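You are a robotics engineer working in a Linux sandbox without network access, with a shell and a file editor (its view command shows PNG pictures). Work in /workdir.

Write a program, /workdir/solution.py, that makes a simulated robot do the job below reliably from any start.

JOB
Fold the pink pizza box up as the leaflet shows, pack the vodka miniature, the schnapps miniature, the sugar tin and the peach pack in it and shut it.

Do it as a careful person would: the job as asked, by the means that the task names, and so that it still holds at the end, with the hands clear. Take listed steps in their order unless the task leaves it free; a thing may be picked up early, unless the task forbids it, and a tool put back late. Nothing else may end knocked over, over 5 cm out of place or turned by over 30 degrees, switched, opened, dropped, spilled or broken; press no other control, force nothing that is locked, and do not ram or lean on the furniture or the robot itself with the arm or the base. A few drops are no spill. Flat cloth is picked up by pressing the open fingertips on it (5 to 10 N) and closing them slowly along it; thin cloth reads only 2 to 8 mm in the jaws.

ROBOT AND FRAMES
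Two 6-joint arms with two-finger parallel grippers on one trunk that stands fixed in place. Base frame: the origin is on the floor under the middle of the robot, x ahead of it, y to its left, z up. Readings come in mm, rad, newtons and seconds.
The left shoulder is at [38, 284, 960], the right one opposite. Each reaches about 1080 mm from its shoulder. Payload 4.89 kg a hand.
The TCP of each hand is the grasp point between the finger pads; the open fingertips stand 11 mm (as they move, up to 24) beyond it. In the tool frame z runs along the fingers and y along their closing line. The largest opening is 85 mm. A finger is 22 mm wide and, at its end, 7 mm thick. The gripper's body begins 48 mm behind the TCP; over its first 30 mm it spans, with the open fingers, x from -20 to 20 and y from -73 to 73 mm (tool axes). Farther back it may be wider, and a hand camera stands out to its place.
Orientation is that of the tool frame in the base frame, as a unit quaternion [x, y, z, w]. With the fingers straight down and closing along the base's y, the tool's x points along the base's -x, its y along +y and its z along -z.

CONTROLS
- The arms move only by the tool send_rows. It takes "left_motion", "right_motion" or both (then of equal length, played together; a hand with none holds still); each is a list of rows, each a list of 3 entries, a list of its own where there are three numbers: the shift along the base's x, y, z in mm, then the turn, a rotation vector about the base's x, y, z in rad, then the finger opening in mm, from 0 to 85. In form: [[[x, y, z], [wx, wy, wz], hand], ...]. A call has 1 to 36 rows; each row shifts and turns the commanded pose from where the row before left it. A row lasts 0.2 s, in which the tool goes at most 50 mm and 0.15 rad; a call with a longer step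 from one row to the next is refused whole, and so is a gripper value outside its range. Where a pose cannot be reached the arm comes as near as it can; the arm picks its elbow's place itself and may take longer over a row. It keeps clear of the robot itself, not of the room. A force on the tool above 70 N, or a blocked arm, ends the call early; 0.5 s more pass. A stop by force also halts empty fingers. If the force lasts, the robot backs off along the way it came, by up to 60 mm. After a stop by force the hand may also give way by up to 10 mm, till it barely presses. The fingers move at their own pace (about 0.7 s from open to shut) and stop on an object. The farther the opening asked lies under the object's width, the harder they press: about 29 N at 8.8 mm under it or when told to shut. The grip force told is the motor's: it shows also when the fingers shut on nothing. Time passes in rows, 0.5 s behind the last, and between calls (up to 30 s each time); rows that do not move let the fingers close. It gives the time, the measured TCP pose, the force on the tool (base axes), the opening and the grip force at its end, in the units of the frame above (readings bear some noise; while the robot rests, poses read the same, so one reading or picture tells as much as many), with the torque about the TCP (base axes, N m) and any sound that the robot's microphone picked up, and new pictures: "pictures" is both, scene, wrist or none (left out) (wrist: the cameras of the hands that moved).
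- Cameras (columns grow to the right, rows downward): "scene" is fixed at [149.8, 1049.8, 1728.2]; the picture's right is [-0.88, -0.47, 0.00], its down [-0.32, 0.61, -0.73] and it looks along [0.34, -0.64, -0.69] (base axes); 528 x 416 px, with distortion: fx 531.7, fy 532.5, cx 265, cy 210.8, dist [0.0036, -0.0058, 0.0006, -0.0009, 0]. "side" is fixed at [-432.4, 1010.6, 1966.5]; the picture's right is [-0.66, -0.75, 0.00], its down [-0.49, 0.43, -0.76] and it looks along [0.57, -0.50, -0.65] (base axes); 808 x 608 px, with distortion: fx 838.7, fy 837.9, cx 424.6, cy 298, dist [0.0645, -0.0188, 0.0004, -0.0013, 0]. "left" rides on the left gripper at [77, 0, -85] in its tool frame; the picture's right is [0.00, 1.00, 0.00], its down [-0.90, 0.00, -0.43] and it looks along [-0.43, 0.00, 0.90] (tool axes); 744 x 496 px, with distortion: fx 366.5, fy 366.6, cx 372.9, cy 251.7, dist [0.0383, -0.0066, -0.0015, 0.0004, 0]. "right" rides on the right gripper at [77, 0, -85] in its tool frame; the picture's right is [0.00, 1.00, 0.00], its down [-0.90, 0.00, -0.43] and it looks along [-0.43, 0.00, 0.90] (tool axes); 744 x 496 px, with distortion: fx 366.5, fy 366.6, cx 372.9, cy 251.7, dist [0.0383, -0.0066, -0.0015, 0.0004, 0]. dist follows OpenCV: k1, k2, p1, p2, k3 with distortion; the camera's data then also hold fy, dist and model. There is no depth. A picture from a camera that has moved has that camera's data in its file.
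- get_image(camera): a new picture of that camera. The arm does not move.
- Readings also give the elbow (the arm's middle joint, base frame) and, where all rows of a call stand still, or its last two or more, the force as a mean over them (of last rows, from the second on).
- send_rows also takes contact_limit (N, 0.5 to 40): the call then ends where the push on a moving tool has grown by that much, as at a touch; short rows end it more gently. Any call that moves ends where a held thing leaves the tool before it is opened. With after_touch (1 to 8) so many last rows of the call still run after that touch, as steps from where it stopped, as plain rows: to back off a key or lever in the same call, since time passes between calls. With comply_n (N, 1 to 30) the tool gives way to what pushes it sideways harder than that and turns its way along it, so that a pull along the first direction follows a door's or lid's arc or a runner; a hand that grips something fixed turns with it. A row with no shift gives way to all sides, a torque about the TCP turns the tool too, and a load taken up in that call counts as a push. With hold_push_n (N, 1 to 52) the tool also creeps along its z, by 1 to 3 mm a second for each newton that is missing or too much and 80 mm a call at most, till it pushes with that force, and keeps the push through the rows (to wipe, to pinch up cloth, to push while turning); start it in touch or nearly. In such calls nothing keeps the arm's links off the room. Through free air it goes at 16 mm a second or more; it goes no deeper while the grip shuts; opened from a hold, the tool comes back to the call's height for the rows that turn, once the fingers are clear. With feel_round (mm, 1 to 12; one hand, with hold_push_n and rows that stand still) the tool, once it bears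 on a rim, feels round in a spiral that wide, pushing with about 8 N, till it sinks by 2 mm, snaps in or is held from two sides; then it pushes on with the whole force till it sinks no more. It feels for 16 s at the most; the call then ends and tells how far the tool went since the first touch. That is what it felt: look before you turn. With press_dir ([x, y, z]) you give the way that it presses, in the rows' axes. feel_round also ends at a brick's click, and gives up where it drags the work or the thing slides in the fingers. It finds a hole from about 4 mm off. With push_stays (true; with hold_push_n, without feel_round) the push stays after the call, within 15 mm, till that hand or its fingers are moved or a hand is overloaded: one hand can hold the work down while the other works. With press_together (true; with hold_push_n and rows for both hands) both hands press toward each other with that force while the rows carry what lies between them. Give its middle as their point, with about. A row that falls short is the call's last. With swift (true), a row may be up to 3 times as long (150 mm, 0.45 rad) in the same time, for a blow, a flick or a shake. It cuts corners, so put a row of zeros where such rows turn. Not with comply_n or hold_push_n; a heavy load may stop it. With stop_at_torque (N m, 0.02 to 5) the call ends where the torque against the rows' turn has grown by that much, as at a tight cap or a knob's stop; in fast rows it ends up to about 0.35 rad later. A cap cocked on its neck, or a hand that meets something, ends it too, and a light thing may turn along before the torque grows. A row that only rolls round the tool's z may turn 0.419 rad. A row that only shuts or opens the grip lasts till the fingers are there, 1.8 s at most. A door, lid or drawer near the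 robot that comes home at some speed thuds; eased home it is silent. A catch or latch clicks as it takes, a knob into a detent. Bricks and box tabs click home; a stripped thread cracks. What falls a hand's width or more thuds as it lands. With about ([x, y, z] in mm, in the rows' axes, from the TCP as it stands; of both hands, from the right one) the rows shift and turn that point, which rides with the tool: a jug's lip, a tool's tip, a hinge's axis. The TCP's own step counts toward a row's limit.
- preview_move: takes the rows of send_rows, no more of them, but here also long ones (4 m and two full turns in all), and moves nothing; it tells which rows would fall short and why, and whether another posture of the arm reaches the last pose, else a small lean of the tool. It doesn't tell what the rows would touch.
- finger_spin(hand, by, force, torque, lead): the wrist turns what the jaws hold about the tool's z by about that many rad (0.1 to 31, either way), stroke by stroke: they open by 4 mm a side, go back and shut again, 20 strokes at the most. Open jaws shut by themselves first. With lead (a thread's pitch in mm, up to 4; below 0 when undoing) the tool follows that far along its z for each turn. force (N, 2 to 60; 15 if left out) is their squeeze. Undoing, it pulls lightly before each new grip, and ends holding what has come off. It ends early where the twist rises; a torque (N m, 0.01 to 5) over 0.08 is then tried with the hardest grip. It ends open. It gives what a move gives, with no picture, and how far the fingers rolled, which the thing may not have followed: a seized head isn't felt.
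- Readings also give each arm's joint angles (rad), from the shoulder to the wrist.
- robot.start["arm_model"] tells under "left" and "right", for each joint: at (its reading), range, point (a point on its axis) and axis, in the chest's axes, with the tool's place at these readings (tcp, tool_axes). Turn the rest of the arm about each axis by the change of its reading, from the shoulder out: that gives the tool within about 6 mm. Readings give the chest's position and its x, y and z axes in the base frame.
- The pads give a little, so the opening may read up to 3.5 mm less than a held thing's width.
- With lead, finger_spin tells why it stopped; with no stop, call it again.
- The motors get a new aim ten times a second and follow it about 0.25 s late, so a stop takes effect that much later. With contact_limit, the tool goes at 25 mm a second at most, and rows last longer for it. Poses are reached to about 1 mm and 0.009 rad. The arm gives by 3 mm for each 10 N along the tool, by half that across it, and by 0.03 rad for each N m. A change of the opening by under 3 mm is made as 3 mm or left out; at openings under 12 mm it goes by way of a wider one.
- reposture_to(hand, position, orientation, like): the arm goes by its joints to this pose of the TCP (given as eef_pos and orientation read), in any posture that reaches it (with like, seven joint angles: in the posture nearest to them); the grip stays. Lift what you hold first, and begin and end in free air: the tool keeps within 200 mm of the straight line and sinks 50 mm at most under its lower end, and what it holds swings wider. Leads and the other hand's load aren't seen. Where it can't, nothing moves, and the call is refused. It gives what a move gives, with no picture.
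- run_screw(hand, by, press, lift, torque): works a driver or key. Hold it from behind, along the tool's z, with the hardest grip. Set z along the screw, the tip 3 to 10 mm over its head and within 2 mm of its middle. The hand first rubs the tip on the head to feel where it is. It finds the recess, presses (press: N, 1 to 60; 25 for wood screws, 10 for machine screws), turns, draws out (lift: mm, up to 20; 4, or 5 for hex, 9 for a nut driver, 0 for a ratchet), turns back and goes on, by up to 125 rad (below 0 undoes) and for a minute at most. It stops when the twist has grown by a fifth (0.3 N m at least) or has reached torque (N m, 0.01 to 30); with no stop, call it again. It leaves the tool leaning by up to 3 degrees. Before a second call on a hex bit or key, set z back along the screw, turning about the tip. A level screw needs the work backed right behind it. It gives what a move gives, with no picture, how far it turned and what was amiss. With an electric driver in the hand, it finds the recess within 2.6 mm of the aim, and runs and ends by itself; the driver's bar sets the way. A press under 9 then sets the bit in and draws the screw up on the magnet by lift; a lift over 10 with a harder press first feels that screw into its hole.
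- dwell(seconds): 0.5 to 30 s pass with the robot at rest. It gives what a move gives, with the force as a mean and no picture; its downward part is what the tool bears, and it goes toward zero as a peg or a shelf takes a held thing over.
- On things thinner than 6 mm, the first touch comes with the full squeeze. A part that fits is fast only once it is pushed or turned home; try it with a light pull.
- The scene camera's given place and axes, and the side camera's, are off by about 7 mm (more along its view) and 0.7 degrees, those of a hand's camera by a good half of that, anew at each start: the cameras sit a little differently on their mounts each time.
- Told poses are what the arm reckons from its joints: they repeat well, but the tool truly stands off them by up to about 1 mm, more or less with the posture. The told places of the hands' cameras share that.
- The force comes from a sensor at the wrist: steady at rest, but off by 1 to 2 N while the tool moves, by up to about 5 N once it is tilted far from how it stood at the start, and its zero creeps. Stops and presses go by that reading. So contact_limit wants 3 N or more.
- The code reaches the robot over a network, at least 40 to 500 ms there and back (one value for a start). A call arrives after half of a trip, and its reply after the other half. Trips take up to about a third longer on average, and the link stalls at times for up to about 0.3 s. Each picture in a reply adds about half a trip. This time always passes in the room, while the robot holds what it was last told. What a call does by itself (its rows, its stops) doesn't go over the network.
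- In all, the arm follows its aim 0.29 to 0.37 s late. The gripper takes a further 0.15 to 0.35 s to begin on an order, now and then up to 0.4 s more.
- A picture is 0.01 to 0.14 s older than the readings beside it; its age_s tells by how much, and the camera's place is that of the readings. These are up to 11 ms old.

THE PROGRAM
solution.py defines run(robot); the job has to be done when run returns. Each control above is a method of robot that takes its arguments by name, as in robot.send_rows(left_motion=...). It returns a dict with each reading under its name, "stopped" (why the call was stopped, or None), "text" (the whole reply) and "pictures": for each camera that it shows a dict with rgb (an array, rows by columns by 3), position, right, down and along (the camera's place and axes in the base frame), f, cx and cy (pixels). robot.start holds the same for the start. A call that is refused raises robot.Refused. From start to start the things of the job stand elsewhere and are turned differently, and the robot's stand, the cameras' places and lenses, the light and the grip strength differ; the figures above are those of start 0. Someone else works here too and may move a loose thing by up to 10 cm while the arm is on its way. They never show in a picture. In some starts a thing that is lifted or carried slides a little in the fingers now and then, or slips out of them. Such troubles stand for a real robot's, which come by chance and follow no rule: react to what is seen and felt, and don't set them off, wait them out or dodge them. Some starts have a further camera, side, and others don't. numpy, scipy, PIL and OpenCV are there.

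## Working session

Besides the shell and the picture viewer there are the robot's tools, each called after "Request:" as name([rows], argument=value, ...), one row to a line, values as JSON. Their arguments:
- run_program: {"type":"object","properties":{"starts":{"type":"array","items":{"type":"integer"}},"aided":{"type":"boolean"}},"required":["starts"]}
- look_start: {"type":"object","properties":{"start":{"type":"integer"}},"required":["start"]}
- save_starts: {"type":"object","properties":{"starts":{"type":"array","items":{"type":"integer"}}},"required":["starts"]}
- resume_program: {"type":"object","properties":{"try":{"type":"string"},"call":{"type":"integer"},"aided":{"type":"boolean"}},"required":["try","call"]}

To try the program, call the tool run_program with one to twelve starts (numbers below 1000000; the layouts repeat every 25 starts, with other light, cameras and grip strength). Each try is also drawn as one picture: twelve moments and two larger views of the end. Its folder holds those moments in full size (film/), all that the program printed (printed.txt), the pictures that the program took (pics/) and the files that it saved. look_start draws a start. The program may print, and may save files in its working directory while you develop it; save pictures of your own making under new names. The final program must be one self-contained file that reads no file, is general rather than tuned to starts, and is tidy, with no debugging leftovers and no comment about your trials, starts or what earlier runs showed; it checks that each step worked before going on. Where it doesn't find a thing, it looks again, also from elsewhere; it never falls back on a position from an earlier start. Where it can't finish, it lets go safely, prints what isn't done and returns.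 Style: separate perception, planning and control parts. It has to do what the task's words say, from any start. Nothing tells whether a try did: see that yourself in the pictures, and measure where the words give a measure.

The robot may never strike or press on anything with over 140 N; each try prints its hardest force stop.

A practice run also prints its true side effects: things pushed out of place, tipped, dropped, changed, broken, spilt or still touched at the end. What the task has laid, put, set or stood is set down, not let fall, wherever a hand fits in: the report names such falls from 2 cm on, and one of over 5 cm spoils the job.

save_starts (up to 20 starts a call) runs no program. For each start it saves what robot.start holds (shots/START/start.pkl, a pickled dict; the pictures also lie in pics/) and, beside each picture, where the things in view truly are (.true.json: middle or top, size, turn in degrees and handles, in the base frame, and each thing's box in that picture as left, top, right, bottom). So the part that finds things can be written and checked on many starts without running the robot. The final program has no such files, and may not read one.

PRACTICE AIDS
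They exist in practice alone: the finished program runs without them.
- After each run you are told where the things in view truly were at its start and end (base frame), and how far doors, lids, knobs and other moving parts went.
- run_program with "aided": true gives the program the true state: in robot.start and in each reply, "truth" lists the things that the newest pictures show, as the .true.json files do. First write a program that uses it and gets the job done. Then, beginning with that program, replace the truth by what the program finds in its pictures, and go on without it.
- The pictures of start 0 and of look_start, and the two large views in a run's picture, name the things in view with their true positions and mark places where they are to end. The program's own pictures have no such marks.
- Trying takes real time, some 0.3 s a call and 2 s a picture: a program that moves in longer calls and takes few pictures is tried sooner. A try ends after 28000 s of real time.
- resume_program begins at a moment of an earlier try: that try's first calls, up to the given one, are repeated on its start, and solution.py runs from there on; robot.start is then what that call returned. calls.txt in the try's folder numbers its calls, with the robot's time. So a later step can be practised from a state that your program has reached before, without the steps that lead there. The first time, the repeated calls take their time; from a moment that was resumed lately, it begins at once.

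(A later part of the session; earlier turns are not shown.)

```bash
cd /workdir && cat src/c_plan.py
```

```text
# ======================================================================================
# Planning
# ======================================================================================

SHOULDERS = {'left': vec(60, 420, 960), 'right': vec(60, -420, 960)}
PARKING = {'left': vec(380, 620), 'right': vec(420, -150)}
FINGERS_DOWN = np.diag([1.0, -1.0, -1.0])
WIDE = 85.0             # the largest opening
CLEAR = 110.0           # height of the fingertips on the way from one place to another


def tool_rotation(spin, roll, pitch):
    return Rotation.from_euler('ZXY', [spin, -roll, pitch], degrees=True).as_matrix() @ FINGERS_DOWN


def tool_angles(rotation):
    """The inverse of tool_rotation."""
    spin, roll, pitch = Rotation.from_matrix(rotation @ FINGERS_DOWN).as_euler('ZXY', degrees=True)
    return wrist_spin(spin), -roll, pitch


def wrist_spin(spin):
    """The spin within the one turn that the wrist can make."""
    return (spin - 10) % 360 + 10


@dataclass(frozen=True)
class Aim:
    """A pose of a hand.

    point is the middle between the fingertips or, if finger is given, the inner edge of
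    the fingertip that lies toward that azimuth.  spin is the azimuth of the camera's side.
    The wrist leans toward the camera by pitch and along the closing line by roll.
    """
    point: np.ndarray
    spin: float
    opening: float = 0.0
    finger: float = None
    roll: float = 0.0
    pitch: float = 0.0

    def leaning(self, angle, toward):
        pitch, roll, _ = heading(toward - self.spin) * angle
        return replace(self, roll=self.roll + roll, pitch=self.pitch + pitch)

    def at(self, point):
        return replace(self, point=point)

    def shifted(self, shift):
        return self.at(self.point + shift)

    def at_height(self, height):
        return self.at(vec(*self.point[:2], height))

    def backed(self, distance):
        """The aim drawn back along the fingers."""
        return self.shifted(-distance * self.rotation()[:, 2])

    def opened(self, opening):
        return replace(self, opening=opening)

    def placed(self, frame):
        """An aim of the given frame in the base frame."""
        return replace(self, point=frame.place(self.point), spin=wrist_spin(self.spin + frame.yaw),
                       finger=None if self.finger is None else self.finger + frame.yaw)

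    def angles(self):
        return np.array([self.spin, self.roll, self.pitch])

    def rotation(self):
        return tool_rotation(*self.angles())

    def tip(self):
        """Where point lies in the tool frame; the fingers swing forward as they close."""
        side = 0 if self.finger is None else np.sign(np.sin(np.radians(self.spin - self.finger)))
        return vec(0, side * self.opening / 2, np.sqrt(57.15 ** 2 - (self.opening / 2 - 5.5) ** 2) - 33)

    def tcp(self):
        return self.point - self.rotation() @ self.tip()


def forearm_end(hand, aim):
    """Where the forearm meets the wrist when the hand is at the aim."""
    side = 1 if hand == 'left' else -1
    along_tool = aim.rotation()[:, 2]
    wrist = aim.tcp() - 242 * along_tool
    outward = wrist - SHOULDERS[hand]
    skew = np.degrees(np.arcsin(min(1, 134 / np.hypot(*outward[:2]))))
    shoulder_axis = heading(azimuth_of(outward) + side * skew + 90)
    link = np.cross(shoulder_axis, along_tool)
    return wrist + 100 * link / np.linalg.norm(link) + side * 134 * shoulder_axis


def relief(hand, aim, wall):
    """The azimuth toward which the wrist has to lean before the arm can take the aim; None if it need not."""
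    end = forearm_end(hand, aim)
    stretch = np.linalg.norm(end - SHOULDERS[hand])
    if not 200 <= stretch <= 800:
        return azimuth_of(SHOULDERS[hand] - aim.point) + 180 * (stretch < 200)
    return azimuth_of(wall.normal) if wall.distance(end) < 65 else None


def reachable(hand, aim, wall):
    """The aim, leaning as far as the arm's reach and the wall need.

    An aim for one finger only leans about the closing line, which keeps the pad in its
    plane, and rises by as much as the fingertip's corner sinks.
    """
    for _ in range(130):
        toward = relief(hand, aim, wall)
        if toward is None:
            return aim if aim.finger is None else aim.shifted(UP * corner_sink(aim.pitch))
        aim = aim.leaning(0.5, toward if aim.finger is None else aim.spin + 180 * round((toward - aim.spin) / 180))
    raise Failure(f'the {hand} hand does not reach {aim.point.round()}')


def corner_sink(pitch):
    return 11 * abs(np.sin(np.radians(pitch)))


Pose = namedtuple('Pose', 'tcp angles opening')


def blend(start, end, share):
    """Tool angles between two others.  The lean changes evenly as seen from the room."""
    spin = start[0] + share * (end[0] - start[0])
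    first, last = (turned(UP * (angles[0] - spin)) @ vec(angles[2], angles[1]) for angles in (start, end))
    pitch, roll, _ = first + share * (last - first)
    return np.array([spin, roll, pitch])


def spread(start, aims, step):
    """One pose for each row on the way through the aims, the fingertips going straight."""
    poses = [start]
    for aim in aims:
        tcp, angles, _ = poses[-1]
        point = tcp + tool_rotation(*angles) @ aim.tip()
        shift = aim.point - point
        swing = np.degrees(np.linalg.norm((aim.rotation() - tool_rotation(*angles))[:, 2]))
        count = int(max(np.linalg.norm(shift) / step, np.hypot(aim.spin - angles[0], swing) / 7)) + 1
        for share in np.arange(1, count + 1) / count:
            between = blend(angles, aim.angles(), share)
            poses.append(Pose(point + share * shift - tool_rotation(*between) @ aim.tip(), between, aim.opening))
    return poses[1:]


SURVEY = {
    'left': [Aim(vec(20, -60, 150), 90, WIDE), Aim(vec(0, 200, 240), 90, WIDE), Aim(vec(-30, 230, 120), 180, WIDE),
             Aim(vec(0, 200, 130), 270, WIDE), Aim(vec(0, 30, 250), 200, WIDE)],
    'right': [Aim(vec(-60, -120, 130), 90, WIDE), Aim(vec(-60, 20, 240), 110, WIDE), Aim(vec(-70, -60, 120), 180, WIDE),
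              Aim(vec(-60, -110, 220), 270, WIDE), Aim(vec(-90, 90, 120), 270, WIDE)],
}
LID_LOOKOUT = Aim(vec(-170, 50, 220), 180, WIDE, pitch=40)


@dataclass(frozen=True)
class Crease:
    """A crease that lies on the table, with a panel of the given length beyond it, and the hand's spin there."""
    point: np.ndarray
    outward: float
    length: float
    spin: float

    def aim(self, angle, inset, opening=WIDE, tilt=3.5):
        """The fingertip under the panel, inset from its free edge, when it is folded by angle."""
        cos, sin, _ = heading(angle)
        radius, half = self.length - inset, CARD / 2
        point = self.point + heading(self.outward) * (radius * cos + half * sin) + UP * (half + radius * sin - half * cos)
        return Aim(point, self.spin, opening, self.outward).leaning(tilt, self.outward)

    def arc(self, count, angles, insets, openings=WIDE):
        """count aims; angles, insets and openings are each one value or a pair of first and last."""
        values = (np.linspace(*np.broadcast_to(value, 2), count) for value in (angles, insets, openings))
        return [self.aim(*each) for each in zip(*values)]


FINGER_CORNERS = np.array([(x * a, y * b, z) for x, y, z in ((11, 7, 0), (10, 14, -8), (10, 14, -22))
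                           for a in (-1, 1) for b in (-1, 1)])


def touching(aim, direction):
    """The aim, moved so that the shut fingers end at its point in the given direction."""
    return aim.shifted(-direction * np.max(FINGER_CORNERS @ aim.rotation().T @ direction))


def ear_sweep(side, end, spin, angles):
    """Shut fingers at the outer face of the ear in the corner with the signs side (x) and end (y)."""
    aims = []
    for angle in angles:
        cos, sin, _ = heading(angle)
        inward = vec(-side * cos, -end * sin)
        point = vec(side * (103 - 42 * sin), end * (88.2 + 42 * cos), np.interp(angle, [30, 85], [23, 29]))
        aims.append(touching(Aim(point - inward * CARD / 2, spin).leaning(6, 90 - 50 * side), inward))
    return aims


def holder(box, hand, point, away, lean):
    """Shut fingers on the card that lean about away, so as to leave room for the other hand."""
    shoulder = azimuth_of(box.local(SHOULDERS[hand]) - point)
    return Aim(point + UP * CARD, away + np.clip((shoulder - away + 180) % 360 - 180, -25, 25), pitch=lean)


def lid_angles(swing):
    """How the back wall and the lid share the lid's swing up from the table."""
    wall = np.interp(swing, [0, 36, 112], [0, 20, 90])
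    return {'back wall': wall, 'lid': swing - wall}


def lid_point(swing, along, inside, x=0.0):
    """A point along the lid from its hinge and inside of it."""
    hinge = vec(91.5, CARD / 2) + 49.1 * heading(lid_angles(swing)['back wall'])
    y, z, _ = hinge + along * heading(swing) + inside * heading(swing + 90)
    return vec(x, y, z)


def on_flap(swing, opening=0.0):
    """The jaws on the folded flap."""
    return Aim(lid_point(swing, 177 + 0.03 * swing, 16.5), 180, opening).leaning(10 - 0.75 * swing, 90)


def behind_lid(swing, opening=WIDE):
    """One finger on the lid's outside, the other ahead of the flap."""
    along = np.interp(swing, [20, 70, 100, 140], [168, 146, 140, 122])
    point = lid_point(swing, along, np.interp(swing, [20, 60], [-25, -1.5]), 45)
    return Aim(point, 180, opening, 90).leaning(np.interp(swing, [40, 100, 150], [30, 10, -12]), 90)


def inner_finger(*places):
    """Aims at the front wall for the finger on the box's inside; each place is its y, its z and the opening."""
    return [Aim(vec(0, y, z), 180, opening, 90) for y, z, opening in places]


# The finger pushes the bent front wall upright and comes over its top ...
OVER_THE_TOP = inner_finger((-165, 74, 48), (-130, 76, 48), (-92, 78, 48), (-72, 73, 48), (-56, 65, 48), (-48, 52, 48),
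                            (-47.3, 45, 46), (-47.8, 38, 45), (-48.7, 31, 44))
# ... or the other one does, if the inner wall has been rolled in before and has sprung back.
FROM_BOTH_SIDES = inner_finger((-48, 28, 85), (-8, 28, 85), *((y, 20, y + 93) for y in range(-11, -48, -4)))
# It then slides down to the inner wall's foot, while the other finger backs the front wall.
DOWN_THE_INSIDE = inner_finger((-50.3, 23, 43), (-53.6, 15, 39), (-56.5, 12, 36), (-59.7, 9.2, 33), (-64, 7.5, 29))


def lookouts(box, wall):
    """Aims, in the base frame, from which the right hand sees the table between the wall and the box."""
    inland = np.cross(wall.normal, UP)
    foot = box.origin - wall.distance(box.origin) * wall.normal
    return [Aim(foot + depth * inland + distance * wall.normal + UP * 280, wrist_spin(azimuth_of(-inland)), WIDE)
            for depth, distance in ((-60, 250), (60, 200), (-160, 200), (60, 370), (-160, 400), (-30, 540))]


def hand_spheres(aim):
    """Centres and radii of spheres about the fingers, the knuckles and the camera."""
    half, tip = aim.opening / 2, aim.tip()[2]
    one_side = [(-5, half + 7, tip - 7, 8), (5, half + 7, tip - 7, 8), (0, half + 7, tip - 30, 11),
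                (0, half + 17, tip - 56, 16), (0, 54, -70, 19), (77, 25, -95, 20)]
    spheres = np.array([(x, sign * y, z, radius) for x, y, z, radius in one_side for sign in (-1, 1)])
    return aim.tcp() + spheres[:, :3] @ aim.rotation().T, spheres[:, 3]


def surface_points(thing):
    hull = thing.kind.hull
    between = [share * hull[:, None] + (1 - share) * hull for share in (0, 0.25, 0.5)]
    return thing.place(np.unique(np.round(np.reshape(between, (-1, 3)) / 3), axis=0) * 3)


def obstacles_for(thing, box, things):
    """The box and the other goods as a tree of points."""
    others = [surface_points(other) for other in things.values() if other.name != thing.name]
    return KDTree(np.concatenate([box.carry(*RIM[:2])] + others))


def transfers(thing, box, wall, obstacles):
    """The ways to pack the thing: their merit, the aim to take it (base frame) and to put it down (box frame)."""
    kind = thing.kind
    for pitch, turn in product(range(0, 31, 5), kind.turns):
        height = 6 + corner_sink(pitch)
        put = Aim(kind.slot + vec(-kind.grip * heading(turn)[0], 0, CARD + height), 180, kind.width - 5, pitch=pitch)
        if not 50 <= wrist_spin(thing.yaw + turn) <= 330 or relief('right', put.placed(box), wall) is not None:
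            continue
        for roll in (0, -4, 4, -8, 8):
            take = Aim(vec(kind.grip, 0, height + 3), turn, kind.width + 16, None, roll, pitch).placed(thing)
            if relief('right', take, wall) is None:
                centres, radii = hand_spheres(take)
                room = np.min(np.minimum(obstacles.query(centres)[0], wall.distance(centres) - 20) - radii)
                if room > 1:
                    yield min(room, 10) - pitch / 4 - abs(roll) - abs(take.spin - 210) / 60, take, put


def best_transfer(thing, box, wall, obstacles):
    """The aims to take the thing and to put it down; nothing if the hand can't get at it."""
    return max(transfers(thing, box, wall, obstacles), key=lambda way: way[0], default=())[1:]


def best_slide(thing, box, wall, obstacles):
    """The shortest free slide over the table that brings the thing to where it can be taken."""
    inland = np.cross(wall.normal, UP)
    points = surface_points(thing)
    for distance in (40, 60, 80, 110, 140, 180, 240):
        options = []
        for azimuth in range(0, 360, 20):
            shift = distance * heading(azimuth)
            on_table = shift @ inland >= 0 or (thing.origin + shift - box.origin) @ inland > -100
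            room = min(obstacles.query(points + share * shift)[0].min() for share in (0.25, 0.5, 0.75, 1))
            ends = (replace(thing, origin=thing.origin + shift - short * heading(azimuth)) for short in (15, 0))
            if on_table and room > 5 and all(any(transfers(end, box, wall, obstacles)) for end in ends):
                options.append((min(room, 30) + 20 * heading(azimuth) @ (wall.normal - inland), shift))
        if options:
            return max(options, key=lambda option: option[0])[1]
    raise Failure(f'the hand cannot get at the {thing.name}')
```

```bash
cd /workdir && cat src/d_control.py; cat dev/wrap.py dev/from.sh dev/build.py; tail -30 solution.py
```

```text
# ======================================================================================
# Control
# ======================================================================================

def row_between(a, b):
    turn = Rotation.from_matrix(tool_rotation(*b.angles) @ tool_rotation(*a.angles).T).as_rotvec()
    return [(b.tcp - a.tcp).tolist(), turn.tolist(), float(b.opening)]


class Arms:
    """The two hands, moved through aims in the base frame."""

    def __init__(self, robot):
        self.robot = robot
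        self.reading = robot.start
        self.clicks = 0
        self.wall = None
        self.commanded = {hand: self.measured(hand, WIDE) for hand in HANDS}

    def measured(self, hand, opening):
        rotation = Rotation.from_quat(self.reading[f'{hand}_orientation']).as_matrix()
        return Pose(np.array(self.reading[f'{hand}_eef_pos'], float), np.array(tool_angles(rotation)), opening)

    def force(self, hand):
        return np.array(self.reading[f'{hand}_force'], float)

    def width(self, hand):
        return self.reading[f'{hand}_grip_width']

    def holds(self, hand):
        """Whether something keeps the jaws wider than they were asked to be."""
        return self.width(hand) > 1 and self.reading[f'{hand}_finger_force'] > 5

    def present(self, hand, finger=None):
        """The aim that the hand was last given."""
        tcp, (spin, roll, pitch), opening = self.commanded[hand]
        aim = Aim(tcp, spin, opening, finger, roll, pitch)
        return aim.shifted(aim.rotation() @ aim.tip())

    def resync(self, hand):
        self.commanded[hand] = self.measured(hand, self.commanded[hand].opening)

    def note(self, reply):
        self.reading = reply
        self.clicks += sum(line.count('click') for line in reply['text'].splitlines() if line.startswith('heard'))

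    def move(self, hand, aims, step=40.0, rest=0, **options):
        """Go through the aims by step mm a row, then rest for some rows.  Tells whether a touch ended it."""
        poses = spread(self.commanded[hand], [reachable(hand, aim, self.wall) for aim in aims], step)
        poses += (poses[-1:] or [self.commanded[hand]]) * rest
        while poses:
            batch = poses[:36]
            rows = [row_between(a, b) for a, b in zip([self.commanded[hand]] + batch, batch)]
            self.note(self.robot.send_rows(**{f'{hand}_motion': rows}, **options))
            text, done = self.reading['text'], len(batch)
            self.commanded[hand] = batch[-1]
            if self.reading['stopped'] or 'out of reach' in text:
                self.resync(hand)
                if 'as much as was asked' in text:
                    return True
                if 'held thing left' not in text:
                    raise Failure(f"the {hand} arm fell short: {self.reading['stopped'] or 'out of reach'}")
                done = max(1, int(re.search(r'stopped in row (\d+)', text)[1]))
            poses = poses[done:]
        return False

    def travel(self, hand, aims, step=40.0):
        """A move that ends in free air, where the measured pose is the commanded one."""
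        self.move(hand, aims, step, rest=2)
        self.resync(hand)

    def press(self, hand, aims, direction, force, rest=0, **options):
        """A move during which the hand keeps pushing along direction."""
        self.move(hand, aims, rest=rest, hold_push_n=force, press_dir=direction.tolist(), **options)
        pose = self.commanded[hand]
        stiffness = 2.0 if abs(direction[2]) > 0.5 else 3.3
        crept = self.measured(hand, pose.opening).tcp - self.force(hand) / stiffness - pose.tcp
        self.commanded[hand] = pose._replace(tcp=pose.tcp + direction * (crept @ direction))

    def grip(self, hand, opening, rest=2):
        """Move the fingers alone."""
        self.commanded[hand] = self.commanded[hand]._replace(opening=opening)
        self.move(hand, [], rest=rest)

    def wait(self, seconds):
        self.note(self.robot.dwell(seconds=seconds))

    def picture(self, camera):
        return self.robot.get_image(camera=camera)['pictures'][camera]


class Bench:
    """The robot at the table: it keeps track of the box and the goods, and moves in the box frame."""

    def __init__(self, robot):
        self.arms = Arms(robot)
        self.box = Box(vec(700, 100, USUAL_TABLE), 0)
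        self.mounts = {}
        self.things = {}

    @property
    def table(self):
        return self.box.origin[2]

    def placed(self, aims):
        return [aim.placed(self.box) for aim in aims]

    def move(self, hand, aims, **options):
        return self.arms.move(hand, self.placed(aims), **options)

    def travel(self, hand, aims, **options):
        self.arms.travel(hand, self.placed(aims), **options)

    def press(self, hand, aims, direction, force, **options):
        self.arms.press(hand, self.placed(aims), turned(UP * self.box.yaw) @ direction, force, **options)

    def touch_down(self, hand, aim, margin):
        """Lower the hand onto what should lie at the aim.  Tells how much higher that is."""
        self.travel(hand, [aim.shifted(UP * margin)])
        if not self.move(hand, [aim.shifted(-UP * margin)], step=2, contact_limit=3):
            raise Failure('the fingers found no surface under them')
        target = reachable(hand, aim.placed(self.box), self.arms.wall)
        return self.arms.present(hand, target.finger).point[2] - target.point[2]

    def view(self, camera):
        return View(camera, self.arms.picture(camera), self.mounts.get(camera, np.zeros(6)))

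    def view_from(self, hand, aim):
        self.travel(hand, [aim])
        return self.view(hand)

    def look(self, hand, aim, changes=()):
        """Bring the box's place up to date and choose among the changed angles.  Tells the fitted angles."""
        view = self.view_from(hand, aim)
        self.box = likeliest(self.box, view, changes)
        fitted = fit_box(self.box, view)
        self.box = replace(fitted, angles=self.box.angles)
        return fitted.angles

    def find_box(self, hand, aim):
        """Look for the box, which may have been moved, from the aim and if need be from higher up."""
        for rise in (0, 0, 60, 120, 120):
            view = self.view_from(hand, aim.shifted(UP * rise))
            before, found = self.box, relocate(self.box, view)
            if agreement(found, view) > 0.35:
                self.box = found
                if np.linalg.norm(found.origin - before.origin) < 12:
                    return
        raise Failure('the box was not found')

    def hold(self, hand, aim, force):
        """Press the box onto the table with shut fingers, without dragging it, and leave the hand there."""
        above = aim.shifted(UP * CLEAR)
        self.find_box(hand, above)
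        self.travel(hand, [above, touching(aim, -UP).shifted(UP * 2)])
        free = self.arms.force(hand)
        self.arms.press(hand, [], -UP, force, rest=7, push_stays=True)
        drag = (self.arms.force(hand) - free) * vec(1, 1)
        self.arms.press(hand, [self.arms.present(hand).shifted(drag / 3.5)], -UP, force, rest=3, push_stays=True)

    def park(self, hand):
        """Set down what the hand holds, draw it back and take it out of the way."""
        arms = self.arms
        if arms.holds(hand):
            arms.move(hand, [arms.present(hand).at_height(self.table)], step=4, contact_limit=4)
            arms.grip(hand, min(WIDE, arms.width(hand) + 15))
        present = arms.present(hand)
        parked = Aim(PARKING[hand] + UP * (self.table + 200), np.clip(present.spin, 90, 330), WIDE)
        if np.linalg.norm(parked.point - present.point) > 10:
            arms.travel(hand, [present.backed(100), parked])

    def clear_hands(self):
        """Park both hands, the one that holds the box last."""
        for hand in sorted(HANDS, key=lambda hand: self.arms.force(hand)[2]):
            self.park(hand)


# ---- development wrapper: logs calls, truth and views --------------------------------
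import sys as _sys, pickle as _pickle, traceback as _tb, copy as _copy, time as _time
np.set_printoptions(precision=1, suppress=True, linewidth=220)
_SHORT={'left side':'LS','right side':'RS','left front ear':'LFE','right front ear':'RFE','left back ear':'LBE','right back ear':'RBE','front wall':'FW','wall top':'WT','inner wall':'IW','back wall':'BW','lid':'LID','left lid wing':'LW','right lid wing':'RW','lid flap':'FL'}
class _Proxy:
    def __init__(s, robot):
        s.r=robot; s.start=robot.start; s.Refused=robot.Refused; s.n=globals().get('_N0',0); s.T={}; s.shown={}; s.log=open('log.txt','w'); s.views=[]; s.bench=None; s.states={}
        s.truth(robot.start)
    def truth(s,o):
        s.fresh=[]
        for x in o.get('truth') or []: s.T[x['name']]=x; s.fresh.append(x['name'])
    def true_box(s):
        b=s.T.get('pink pizza box')
        if not b: return None
        c=np.array(b['centre'][:2]+[740.]); yaw=b['yaw']
        P={'front wall':(0,-91.5),'back wall':(0,91.5),'left side':(-101.5,0),'right side':(101.5,0)}
        pr=[(0j,complex(*b['centre'][:2]))]+[(complex(*v),complex(*s.T['pink pizza box '+k]['pivot'][:2])) for k,v in P.items() if 'pink pizza box '+k in s.fresh]
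        if len(pr)>2:
            a,cc=np.array(pr).T; r=((cc-cc.mean())*np.conj(a-a.mean())).sum(); r/=abs(r); t=cc.mean()-r*a.mean(); c=np.array([t.real,t.imag,740.]); yaw=np.degrees(np.angle(r))
        return Box(c,yaw,{k.replace('lid ','') :s.T['pink pizza box '+k]['now'] for k in _SHORT if 'pink pizza box '+k in s.T})
    def state(s):
        out=[]
        for k,v in _SHORT.items():
            x=s.T.get('pink pizza box '+k)
            if x and abs(x['now']-s.shown.get(k,0))>0.7: s.shown[k]=x['now']; out.append(f"{v}={x['now']:.0f}")
        for k in GOODS:
            x=s.T.get(k)
            if x:
                v=np.array(x['centre']+[x['yaw'],x['tilt']])
                if np.abs(v-s.shown.get(k,0)).max()>1.5: s.shown[k]=v; out.append(f"{k[:4]}{s.bench.box.local(v[:3]).round()}y{(v[3]+90-s.bench.box.yaw)%360:.0f}t{v[4]:.0f}")
        b=s.true_box()
        if b: out.insert(0,f"err{s.bench.box.local(b.origin)}{b.yaw-s.bench.box.yaw:+.1f}"+(f" tilt{s.T['pink pizza box']['tilt']}" if s.T['pink pizza box']['tilt'] else ''))
        return ' '.join(out)
    def note(s,*a): print('   #',*a,file=s.log,flush=True)
    def __getattr__(s,name):
        def call(**kw):
            f=_sys._getframe(1); names=[]
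            while f:
                if isinstance(f.f_locals.get('self'),Bench): s.bench=f.f_locals['self']
                if f.f_code.co_name in ('run','_run','carry_out'): break
                if f.f_code.co_name not in ('move','travel','<listcomp>','picture','view','call'): names.append(f"{f.f_code.co_name}:{f.f_lineno-f.f_code.co_firstlineno}")
                f=f.f_back
            b=s.bench.box
            s.states[s.n]=dict(origin=b.origin.tolist(),yaw=float(b.yaw),angles={k:float(v) for k,v in b.angles.items()},mounts={k:v.tolist() for k,v in s.bench.mounts.items()},commanded={h:(p.tcp.tolist(),p.angles.tolist(),float(p.opening)) for h,p in s.bench.arms.commanded.items()},step=names[-1] if names else '',wall=s.bench.arms.wall and (s.bench.arms.wall.normal.tolist(),float(s.bench.arms.wall.offset)))
            o=getattr(s.r,name)(**kw); s.n+=1; s.truth(o); line=f"{s.n} {o.get('time_s',0):.0f}s {'<'.join(names[:2])} "
            if name=='get_image':
                p=o['pictures'][kw['camera']]; t=s.true_box()
                s.views.append(dict(n=s.n,camera=kw['camera'],tag=names,true=t and (t.origin,t.yaw,t.angles),T=_copy.deepcopy(s.T),fresh=s.fresh,**s.states[s.n-1])); line+='PIC '+kw['camera']
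            else:
                for h in HANDS:
                    if h+'_motion' in kw or name=='dwell':
                        R=Rotation.from_quat(o[h+'_orientation']).as_matrix(); w=o[h+'_grip_width']
                        tip=np.array(o[h+'_eef_pos'])+R@Aim(UP,0,w).tip(); a=tool_angles(R)
                        line+=f"{h[0].upper()}{b.local(tip)} p{a[2]:.0f} g{w:.1f}{'/%.0f'%o[h+'_finger_force'] if o[h+'_finger_force']>2 and w>1 else ''} F{np.array(o[h+'_force'])@turned(UP*b.yaw)}"
                extra=[l[:110] for l in o['text'].split('\n') if not l.startswith(('time_s','left_','right_','chest','left joints allow','right joints allow','stops so far')) and 'as much as' not in l]
                if extra: line+=f' {extra}'
            print(re.sub(r'\[ +','[',re.sub(' +',' ',line+' '+s.state())),file=s.log,flush=True)
            return o
        return call
_run=run
def run(robot):
    global _P
    _P=_Proxy(robot); _co=carry_out
    def co(bench,title,*a): _P.note(title,'cpu %.0f'%_time.process_time()); return _co(bench,title,*a)
    globals()['carry_out']=co; t0=_time.process_time()
    try:
        if '_RESUME' in globals():
            bench=Bench(_P); r=_RESUME; bench.box=Box(np.array(r['origin']),r['yaw'],r['angles']); bench.mounts={k:np.array(v) for k,v in r['mounts'].items()}
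            bench.arms.commanded={h:Pose(np.array(p[0]),np.array(p[1]),p[2]) for h,p in r['commanded'].items()}; _P.bench=bench; bench.arms.wall=Wall(np.array(r['wall'][0]),r['wall'][1])
            _main(bench)
        elif '_main' in globals():
            _P.bench=Bench(_P); _main(_P.bench)
        else: _run(_P)
    except Exception as e:
        _tb.print_exc(file=_P.log); print('EXC',repr(e)[:300])
    _P.log.flush()
    _pickle.dump(dict(views=_P.views,states=_P.states),open('log.pkl','wb'))
    print('calls',_P.n,'cpu %.0f'%(_time.process_time()-t0))
#!/bin/bash
# from.sh RUN first last [call] [pre]
cd /workdir; n=${4:-$(grep -B1 -m1 "^   # .*$2" runs/$1/log.txt | head -1 | cut -d' ' -f1)}
python3 dev/build.py dev/m_from.py $1 $n >/dev/null; printf '_FIRST="%s"; _LAST="%s"; _PRE="%s"\n' "$2" "$3" "$5" >> solution.py; echo call $n
import sys,glob,pickle
# build.py [final] | [main.py [run call]]
src=''.join(open(f).read() for f in sorted(glob.glob('/workdir/src/*.py')))
a=sys.argv[1:]
if a!=['final']:
    src+=open('/workdir/dev/wrap.py').read()
    if a: src+=open(a[0]).read()
    if len(a)>1:
        run=sorted(glob.glob('/workdir/runs/'+a[1]+'*'))[-1]; st=pickle.load(open(run+'/log.pkl','rb'))['states'][int(a[2])]
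        src+=f'\n_N0={a[2]}\n_RESUME={st!r}\n'; print(run,st['step'])
open('/workdir/solution.py','w').write(src)
compile(src,'solution.py','exec')
        return call
_run=run
def run(robot):
    global _P
    _P=_Proxy(robot); _co=carry_out
    def co(bench,title,*a): _P.note(title,'cpu %.0f'%_time.process_time()); return _co(bench,title,*a)
    globals()['carry_out']=co; t0=_time.process_time()
    try:
        if '_RESUME' in globals():
            bench=Bench(_P); r=_RESUME; bench.box=Box(np.array(r['origin']),r['yaw'],r['angles']); bench.mounts={k:np.array(v) for k,v in r['mounts'].items()}
            bench.arms.commanded={h:Pose(np.array(p[0]),np.array(p[1]),p[2]) for h,p in r['commanded'].items()}; _P.bench=bench; bench.arms.wall=Wall(np.array(r['wall'][0]),r['wall'][1])
            _main(bench)
        elif '_main' in globals():
            _P.bench=Bench(_P); _main(_P.bench)
        else: _run(_P)
    except Exception as e:
        _tb.print_exc(file=_P.log); print('EXC',repr(e)[:300])
    _P.log.flush()
    _pickle.dump(dict(views=_P.views,states=_P.states),open('log.pkl','wb'))
    print('calls',_P.n,'cpu %.0f'%(_time.process_time()-t0))
def _main(bench):
    titles=[s[0] for s in STEPS]
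    a=[i for i,t in enumerate(titles) if _FIRST in t][0]; b=[i for i,t in enumerate(titles) if _LAST in t][0]
    exec(_PRE)
    for step in STEPS[a:b+1]:
        if not carry_out(bench,*step): print('FAILED',step[0]); return

_N0=108
_RESUME={'origin': [634.0739952867741, 282.4122533693528, 739.722834477391], 'yaw': 13.91554298653484, 'angles': {'left side': 95.0, 'left front ear': 83.0, 'left back ear': -25.0, 'right side': 90.0, 'right front ear': 83.0, 'right back ear': -25.0}, 'mounts': {'left': [0.7837227155189409, 0.6319275144181189, -1.56370853706514, 0.2859662363280099, 0.22380696423641044, 0.03753570418790667], 'right': [-4.389994772392912, -0.7879240991792275, 0.3316710620802396, 0.045341329955035224, 0.12014462872982609, 0.6051260999546643], 'scene': [-1.860655347219853, 0.11498676771175527, 2.538691555616194, -0.06452349497202503, -0.6548704661811663, -0.04276506206851683]}, 'commanded': {'left': ([380.6, 619.8, 953.2], [103.9689010709477, 0.23138186874449276, 0.10996432568579406], 85.0), 'right': ([420.1, -150.0, 950.1], [193.7809738626623, -0.04123407960195982, 0.3412140845099414], 85.0)}, 'step': 'lock_front:2', 'wall': ([-0.4999999999999998, 0.8660254037844387, 0.0], -653.3318359049475)}
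_FIRST="lock"; _LAST="shut"; _PRE=""
```

```bash
cd /workdir && cat src/e_job.py
```

```text
# ======================================================================================
# The job
# ======================================================================================

def survey(bench):
    """Find the flat blank and the wall, feel the table's height, and learn how the cameras sit on their mounts."""
    views = [bench.view(camera) for camera in ('scene', *HANDS)]
    bench.box, _ = calibrate(search_box(bench.box, views, 400, range(-180, 180, 3)), views, 30)
    bench.box.yaw = (bench.box.yaw + 180) % 360 - 180
    bench.arms.wall = find_wall(views, bench.box.origin + vec(300, -400))
    if max(agreement(bench.box, view) for view in views) < 0.3:
        raise Failure('the blank is not in sight')
    views = []
    for hand, other in (HANDS[::-1], HANDS):
        bench.park(other)
        views += [bench.view_from(hand, aim) for aim in SURVEY[hand]]
    floor = Aim(UP * CARD, 180)
    bench.travel('left', [floor.at_height(CLEAR)])
    bench.box.origin[2] += bench.touch_down('left', floor, 25)
    bench.park('left')
    views.append(bench.view('scene'))
    bench.box, mounts = calibrate(bench.box, views, 0.3)
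    if min(agreement(bench.box, view) for view in views) < 0.4:
        raise Failure('the views of the blank do not agree')
    bench.mounts = mounts


def catch_edge(bench, hand, crease, first):
    """Drag a panel's free edge up from the table by friction: once to bend it, again to get under it."""
    beside = crease.aim(0, -5)
    bench.look(hand, beside.at_height(CLEAR))
    crease = replace(crease, point=crease.point + UP * (bench.touch_down(hand, beside, 5) - 0.5))
    inward = -heading(crease.outward)
    low = crease.aim(0, 1).shifted(-UP)
    bench.move(hand, [crease.aim(0, -4).shifted(-2 * UP), low.shifted(-UP)], step=2)
    bench.press(hand, [low] * 5 + crease.arc(8, (first / 8, first), 1), inward, 18)
    bench.move(hand, [crease.aim(first / 2, -7), crease.aim(0, -6).shifted(-UP), low], step=6)
    bench.press(hand, [crease.aim(0, 1)] * 3 + crease.arc(6, (5, 30), 1), inward, 18)
    return crease


def fold_panel(bench, hand, panel, crease, top, seconds, wanted):
    """Fold a panel over to top and keep it there for some seconds, so that it springs back to about wanted."""
    if bench.box.angles.get(panel, 0) < 55:
        crease = catch_edge(bench, hand, crease, 34)
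    else:
        bench.travel(hand, [crease.aim(40, 8).at_height(CLEAR)])
    bench.move(hand, crease.arc(8, (40, 75), (8, 11)) + crease.arc(12, (76, 88), 11, (81, 24)), step=8, rest=2)
    bench.move(hand, crease.arc(6, (95, top), 11, 24), step=8, rest=2)
    if seconds:
        bench.arms.wait(seconds)
    bench.move(hand, crease.arc(5, (120, 65), 11, 24) + [crease.aim(65, 11, 24).at_height(CLEAR)], step=20)
    ears = {name: -25 for name, child in PANELS.items() if child.parent == panel}
    bench.box = bench.box.folded({panel: wanted, **ears})
    above = Aim(crease.point - 55 * heading(crease.outward) + UP * CLEAR, crease.spin, 24)
    angle = bench.look(hand, above, [{panel: angle} for angle in (10, 20, *range(55, 116, 10))])[panel]
    if angle < wanted - 12:
        raise Failure(f'the {panel} stands at {angle:.0f} degrees')


def fold_side(bench, side):
    sign, outward, hand = (1, 0, 'left') if side == 'right' else (-1, 180, 'right')
    bench.hold(side, holder(bench.box, side, vec(10 - 60 * sign, 0), outward + 180, 22), 40)
    fold_panel(bench, hand, f'{side} side', Crease(vec(sign * 101.5, 0), outward, 49, outward + 90), 160, 7.5, 90)


def fold_ear(bench, side, end):
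    """Swing an ear in past its place; then set the side upright again, which the front ear's fold pulls outward."""
    ear, sign, row = f'{side} {end} ear', 1 if side == 'right' else -1, 1 if end == 'back' else -1
    if end == 'back':
        hand, spin = 'left', 90 if side == 'right' else 135
        bench.hold('right', holder(bench.box, 'right', vec(0, -45), 270, 22), 30)
    elif side == 'right':
        hand, spin = 'left', 90
        bench.hold('right', holder(bench.box, 'right', vec(-50, 0), 180, 22), 30)
    else:
        hand, spin = 'right', 180
        bench.hold('left', Aim(vec(0, 45, CARD), 90, pitch=25), 30)
    sweep = ear_sweep(sign, row, spin, np.linspace(-45, 145, 16))
    back = ear_sweep(sign, row, spin, np.linspace(125, 60, 4))
    bench.look(hand, sweep[0].at_height(CLEAR))
    bench.travel(hand, sweep[:1])
    bench.move(hand, sweep, step=12, rest=1)
    bench.arms.wait(7)
    bench.move(hand, back + [back[-1].at_height(CLEAR)], step=30)
    if end == 'front':
        upright = touching(Aim(vec(sign * 101, -70, 40), spin, pitch=5), vec(-sign, 0))
        beside = upright.shifted(vec(19 * sign, 0))
        bench.move(hand, [beside.at_height(70), beside])
        bench.move(hand, [upright, beside], step=6)
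        bench.move(hand, [beside.at_height(CLEAR)])
    bench.box = bench.box.folded({ear: 83})
    angles = bench.look(hand, Aim(vec(sign * 60, row * 90, 130), spin), [{ear: angle} for angle in range(-40, 41, 10)])
    if angles[ear] < 50:
        raise Failure(f'the {ear} did not fold')


def bend_front(bench):
    """Lift the front wall and bend its upper half inward, so that it stays within the fingers' reach."""
    wall, top = Crease(vec(0, -91.5), 270, 103.5, 180), Crease(vec(0, -85.5, 47.5), 270, 54, 180)
    catch_edge(bench, 'right', Crease(vec(0, -141), 270, 54, 180), 50)
    bench.move('right', wall.arc(3, (22, 32), 15) + wall.arc(5, (38, 62), (17, 23)), step=9)
    bench.move('right', wall.arc(12, (64, 83), (23, 21), (81, 20)), step=12, rest=3)
    bench.move('right', [wall.aim(93, 18, 20)] + top.arc(10, (95, 175), 16, 20), step=8, rest=10)
    bench.move('right', top.arc(4, (150, 95), 16, 20) + wall.arc(5, (90, 55), 20, 20), step=20)
    bench.box = bench.box.folded({'front wall': 46, 'wall top': 50, 'inner wall': 5})
    changes = [{'front wall': angle / 2, 'wall top': angle} for angle in range(0, 41, 10)]
    if bench.look('right', wall.aim(55, 20, 20).at_height(130), changes)['front wall'] < 30:
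        raise Failure('the front wall did not come up')


def roll_in(bench):
    """Roll the inner wall down over the ears and pinch it to the front wall, so that the tabs come over their slots."""
    path = FROM_BOTH_SIDES if bench.box.angles['inner wall'] > 25 else OVER_THE_TOP
    bench.travel('right', [path[0].at_height(130), path[0]])
    bench.move('right', path, step=5)
    bench.move('right', DOWN_THE_INSIDE, step=2, rest=2)
    bench.box = bench.box.folded({'front wall': 61, 'wall top': 64, 'inner wall': 42})
    bench.move('right', [Aim(vec(0, -82, 11), 180)], rest=5)
    for pull in (8, 16, 24, 32):
        bench.press('right', [], vec(0, -1), pull, rest=6)
        if 7 < bench.arms.width('right') < 11:
            break
    else:
        raise Failure('the inner wall did not close on the front wall')
    bench.box = bench.box.folded({'front wall': 89.5, 'wall top': 88, 'inner wall': 91,
                                  'left front ear': 90, 'right front ear': 90})
    bench.arms.resync('right')
    bench.arms.grip('right', 30)
    bench.travel('right', [Aim(vec(0, -88, 75), 180, 30)])


def lock_front(bench):
    bench.hold('left', Aim(vec(0, 45, CARD), 90, pitch=25), 40)
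    if bench.box.angles.get('front wall', 0) < 30:
        bend_front(bench)
    if bench.box.angles['inner wall'] < 80:
        roll_in(bench)
    on_top = Aim(vec(0, -86, 56), 180)
    bench.travel('right', [on_top.at_height(80)])
    bench.travel('right', [on_top], step=8)
    for force in (28, 40, 50):
        bench.press('right', [], -UP, force, rest=10)
        if bench.arms.clicks >= 2:
            return
    raise Failure('the tabs did not click')


def make_room(bench):
    """Draw the box forward over the place that its front wall has left, till both arms have room at the lid."""
    shift = vec(0, -np.clip(560 - bench.box.local(SHOULDERS['left'])[1], 0, 95))
    if shift[1] < -10:
        wall = Aim(vec(0, -88, 28), 180, 36)
        bench.find_box('right', wall.at(vec(0, -30, 170)))
        bench.travel('right', [wall.at_height(70), wall])
        bench.arms.grip('right', 0)
        if not bench.arms.holds('right'):
            raise Failure('the jaws missed the front wall')
        bench.move('right', [wall.shifted(shift).opened(0)], step=10)
        bench.arms.grip('right', wall.opening)
        bench.box = replace(bench.box, origin=bench.box.place(shift))


def fold_wing(bench, side):
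    sign, outward, hand, other = (1, 0, 'left', 'right') if side == 'right' else (-1, 180, 'right', 'left')
    bench.hold(other, holder(bench.box, other, vec(-2.5 - 52.5 * sign, 225), outward + 180, 27), 40)
    fold_panel(bench, hand, f'{side} wing', Crease(vec(sign * 97, 225), outward, 41, 90), 165, 7.5, 96)


def fold_flap(bench):
    """The flap is left short of square: its spring against the front wall keeps the lid shut."""
    bench.hold('right', holder(bench.box, 'right', vec(0, 175), 270, 22), 40)
    fold_panel(bench, 'left', 'flap', Crease(vec(0, 313.6), 90, 40.4, 180), 135, 0, 68)


def measure_lid(bench):
    """How far the lid has swung up from the table, seen from the side."""
    angles = bench.look('right', LID_LOOKOUT, [lid_angles(swing) for swing in range(0, 181, 6)])
    bench.box = bench.box.folded({name: angles[name] for name in ('back wall', 'lid')})
    return angles['back wall'] + angles['lid']


def raise_back_wall(bench):
    """Lift the lid by its flap, then push it on from behind till the back wall has stood upright."""
    swing = bench.box.angles.get('back wall', 0) + bench.box.angles.get('lid', 0)
    bench.hold('right', Aim(vec(0, -32, CARD), 270, pitch=32), 25)
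    if swing < 18:
        astride = on_flap(0, 56).shifted(vec(0, 2, 4))
        bench.look('left', astride.at_height(CLEAR))
        bench.travel('left', [astride.shifted(vec(0, 3, 80)), astride])
        bench.arms.grip('left', 0)
        bench.move('left', [on_flap(swing) for swing in (*np.linspace(5, 66, 12), *np.linspace(55, 27, 5))])
        bench.arms.grip('left', 50)
        bench.move('left', [on_flap(25, 50).shifted(vec(0, -15, 55))])
    bench.travel('left', [behind_lid(25).at(vec(45, y, z)) for y, z in ((335, 160), (330, 100), (300, 50))])
    bench.move('left', [behind_lid(swing) for swing in (*range(25, 121, 5), *range(115, 44, -10))])
    bench.box = bench.box.folded({'back wall': 38, 'lid': 10, 'left back ear': 86, 'right back ear': 86})
    bench.clear_hands()
    if measure_lid(bench) < 30:
        raise Failure('the lid did not come up')


def see_things(bench, aim):
    """Look at the goods from an aim of the base frame."""
    bench.arms.travel('right', [aim])
    seen = find_things(bench.view('right'), bench.table)
    bench.things.update(seen)
    return seen


def locate(bench, name):
    for aim in lookouts(bench.box, bench.arms.wall):
        if name in see_things(bench, aim):
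            return bench.things[name]
    raise Failure(f'the {name} was not found')


def slide(bench, thing, shift):
    """Draw a thing over the table with the shut fingers on its top."""
    arms = bench.arms
    top = Aim(thing.place(vec(thing.kind.grip, 0, 20)), azimuth_of(arms.wall.normal))
    top = touching(reachable('right', top, arms.wall), -UP)
    arms.travel('right', [top.shifted(UP * 80), top.shifted(UP * 8)])
    arms.move('right', [top.shifted(-UP * 5)], step=2, contact_limit=3)
    arms.press('right', [], -UP, 6, rest=4)
    arms.press('right', [arms.present('right').shifted(shift)], -UP, 6, step=8)
    arms.travel('right', [arms.present('right').shifted(UP * 80)])
    bench.things[thing.name] = replace(thing, origin=thing.origin + shift)


def approach(bench, name):
    """Come over the thing, till a last look shows it where the hand expects it.  Tells the aims to take and put it."""
    thing, settled = bench.things.get(name) or locate(bench, name), False
    for _ in range(10):
        scene = bench.box, bench.arms.wall, obstacles_for(thing, bench.box, bench.things)
        transfer = best_transfer(thing, *scene)
        if settled and transfer:
            return transfer
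        if settled:
            slide(bench, thing, best_slide(thing, *scene))
            thing, settled = bench.things[name], False
            continue
        above = transfer[0].shifted(UP * 60) if transfer else Aim(thing.origin + vec(-60, 20, 130), 190, WIDE, pitch=15)
        seen = see_things(bench, above).get(name)
        settled = seen is not None and np.linalg.norm(seen.origin - thing.origin) < 10
        thing = seen or locate(bench, name)
    raise Failure(f'the hand did not get at the {name}')


def pack(bench, name):
    """Carry a thing into its slot and set it down there."""
    arms = bench.arms
    take, put = approach(bench, name)
    arms.travel('right', [take.shifted(UP * 60), take.shifted(UP * 25)])
    if arms.move('right', [take], step=5, contact_limit=8):
        raise Failure(f'the fingers met something at the {name}')
    arms.grip('right', put.opening, rest=3)
    if not arms.holds('right') or arms.width('right') > GOODS[name].width + 3:
        raise Failure(f'the jaws missed the {name}')
    del bench.things[name]
    arms.move('right', [take.opened(put.opening).shifted(UP * 60)], step=20)
    bench.find_box('right', put.shifted(UP * 60))
    bench.travel('right', [put.shifted(UP * 60)])
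    held = arms.holds('right') and bench.move('right', [put.shifted(-UP * 8)], step=4, contact_limit=4)
    if not held or not arms.holds('right'):
        raise Failure(f'the {name} slipped out')
    arms.grip('right', GOODS[name].width + 6, rest=3)
    arms.travel('right', [arms.present('right').shifted(UP * 100)], step=20)
    see_things(bench, Aim(vec(20, 0, 140), 180, WIDE).placed(bench.box))


def shut_lid(bench):
    """Swing the lid over, tuck the flap in behind the front wall with the other finger, and press the lid down."""
    bench.find_box('right', LID_LOOKOUT)
    first = int(min(measure_lid(bench), 120))
    bench.hold('right', Aim(vec(-90, -96, 51), 270).leaning(32, 235), 15)
    bench.travel('left', [behind_lid(swing).backed(100) for swing in range(first, 39, -20)[::-1] or [first]])
    bench.move('left', [behind_lid(swing) for swing in range(first, 121, 5)], step=20)
    bench.move('left', [behind_lid(swing) for swing in range(125, 161, 5)], step=8)
    bench.move('left', [behind_lid(161, opening) for opening in np.linspace(82, 50, 9)], rest=2)
    bench.move('left', [behind_lid(swing, 50) for swing in (164, 167, 170)], step=4)
    bench.move('left', [behind_lid(170, opening) for opening in np.linspace(54, 85, 6)], rest=2)
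    bench.move('left', [behind_lid(swing) for swing in (174, 178, 180.5)], step=4, rest=5)
    bench.travel('left', [behind_lid(170)], step=8)
    bench.box = bench.box.folded({'back wall': 88, 'lid': 92, 'flap': 88, 'left wing': 92, 'right wing': 92})
    bench.clear_hands()
    swing = measure_lid(bench)
    if swing < 176:
        raise Failure(f'the lid stands open by {180 - swing:.0f} degrees')


STEPS = [
    ('find the blank', survey),
    ('fold the left side', fold_side, 'left'),
    ('fold the right side', fold_side, 'right'),
    ('fold the right front ear', fold_ear, 'right', 'front'),
    ('fold the left front ear', fold_ear, 'left', 'front'),
    ('lock the front wall', lock_front),
    ('make room for the lid', make_room),
    ('fold the right back ear', fold_ear, 'right', 'back'),
    ('fold the left back ear', fold_ear, 'left', 'back'),
    ('fold the right wing', fold_wing, 'right'),
    ('fold the left wing', fold_wing, 'left'),
    ('fold the flap', fold_flap),
    ('raise the back wall', raise_back_wall),
    *((f'pack the {name}', pack, name) for name in GOODS),
    ('shut the lid', shut_lid),
]


def carry_out(bench, title, step, *arguments):
    """Try a step a few times; the hands are clear of the work after each try.  Tells whether it worked."""
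    for _ in range(4):
        try:
            try:
                step(bench, *arguments)
                return True
            finally:
                bench.clear_hands()
        except (Failure, bench.arms.robot.Refused) as trouble:
            print(f'Trying to {title}: {trouble}.')
    return False


def run(robot):
    bench = Bench(robot)
    for number, step in enumerate(STEPS):
        if not carry_out(bench, *step):
            print('Not done:', ', '.join(title for title, *_ in STEPS[number:]) + '.')
            return
    print('The box is folded, packed and shut.')
```

Request:
resume_program(try="035_start12", call=108, aided=true)

```text
start 12: the program ran to its end; ended at 1194 s after 362 calls; force stops 0; side effects: none; picture: runs/036_start12/film.png
truly, at the start (base frame, mm): pink pizza box middle [634.0, 282.0, 741.0], turned 14.0 degrees; vodka miniature middle [716.0, -164.0, 750.0], turned -75.0 degrees; pink pizza box inside top [633.0, 284.0, 743.0], turned 14.0 degrees; schnapps miniature middle [796.0, 44.0, 750.0], turned -30.0 degrees; sugar tin middle [883.0, 133.0, 750.0], turned 177.0 degrees; peach pack middle [936.0, -112.0, 750.0], turned -157.0 degrees; pink pizza box back wall middle [605.0, 395.0, 741.0], turned to -0.0 degrees (shut 90.0, open 0.0); pink pizza box left side middle [512.0, 251.0, 741.0], turned to 0.0 degrees (shut 90.0, open 0.0); pink pizza box left back ear middle [483.0, 363.0, 741.0], turned to 0.0 degrees (shut 90.0, open 0.0); pink pizza box front wall middle [663.0, 169.0, 741.0], turned to -0.0 degrees (shut 90.0, open 0.0); pink pizza box right side middle [756.0, 313.0, 741.0], turned to 0.0 degrees (shut 90.0, open 0.0); pink pizza box inner wall middle [676.0, 116.0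, 741.0], turned to 0.0 degrees (shut 90.0, open 0.0); pink pizza box right back ear middle [727.0, 425.0, 741.0], turned to 0.0 degrees (shut 90.0, open 0.0); pink pizza box left front ear middle [541.0, 137.0, 741.0], turned to -0.0 degrees (shut 90.0, open 0.0); pink pizza box lid middle [577.0, 502.0, 741.0], turned to 0.0 degrees (shut 90.0, open 0.0); pink pizza box wall top middle [670.0, 142.0, 741.0], turned to -0.0 degrees (shut 90.0, open 0.0)
truly, at the end (base frame, mm): pink pizza box middle [653.0, 180.0, 741.0], turned 14.0 degrees; vodka miniature middle [617.0, 188.0, 753.0], turned -62.0 degrees; pink pizza box inside top [653.0, 181.0, 743.0], turned 14.0 degrees; schnapps miniature middle [623.0, 141.0, 753.0], turned -62.0 degrees; sugar tin middle [681.0, 223.0, 753.0], turned 147.0 degrees; peach pack middle [704.0, 167.0, 753.0], turned -76.0 degrees; pink pizza box lid flap middle [596.0, 402.0, 907.0], turned to 56.8 degrees (shut 90.0, open 0.0); pink pizza box left front ear middle [604.0, 76.0, 767.0], turned to 89.8 degrees (shut 90.0, open 0.0); pink pizza box left lid wing middle [517.0, 325.0, 830.0], turned to 93.9 degrees (shut 90.0, open 0.0); pink pizza box lid middle [606.0, 363.0, 817.0], turned to 52.2 degrees (shut 90.0, open 0.0); pink pizza box left side middle [554.0, 154.0, 766.0], turned to 88.7 degrees (shut 90.0, open 0.0); pink pizza box wall top middle [675.0, 94.0, 791.0], turned to 80.0 degrees (shut 90.0, open 0.0); pink pizza box front wall middle [676.0, 91.0, 766.0], turned to 89.5 degrees (shut 90.0, open 0.0); pink pizza box inner wall middle [674.0, 98.0, 768.0], turned to 99.0 degrees (shut 90.0, open 0.0); pink pizza box right lid wing middle [702.0, 373.0, 830.0], turned to 94.0 degrees (shut 90.0, open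 0.0)
truly, parts that move: pink pizza box back wall turns from 90 (shut) to 0 (open) degrees: -0 at the start, -0.1 to 14.9 on the way, 3.9 at the end; pink pizza box left side turns from 90 (shut) to 0 (open) degrees: 0 at the start, 0 to 147 on the way, 88.7 at the end; pink pizza box left back ear turns from 90 (shut) to 0 (open) degrees: 0 at the start, -28.8 to 143.7 on the way, 103.3 at the end; pink pizza box front wall turns from 90 (shut) to 0 (open) degrees: -0 at the start, -0 to 90.6 on the way, 89.5 at the end; pink pizza box right side turns from 90 (shut) to 0 (open) degrees: 0 at the start, 0 to 147 on the way, 88.7 at the end; pink pizza box inner wall turns from 90 (shut) to 0 (open) degrees: 0 at the start, 0 to 109.5 on the way, 99 at the end; pink pizza box right back ear turns from 90 (shut) to 0 (open) degrees: 0 at the start, -28.7 to 141.4 on the way, 103.4 at the end; pink pizza box left front ear turns from 90 (shut) to 0 (open) degrees: -0 at the start, -28.9 to 139.3 on the way, 89.8 at the end
Trying to lock the front wall: the inner wall did not close on the front wall.
Trying to raise the back wall: the lid did not come up.
Trying to shut the lid: the lid stands open by 123 degrees.
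Trying to shut the lid: the lid stands open by 123 degrees.
Trying to shut the lid: the lid stands open by 123 degrees.
Trying to shut the lid: the lid stands open by 123 degrees.
FAILED shut the lid
calls 470 cpu 25
```

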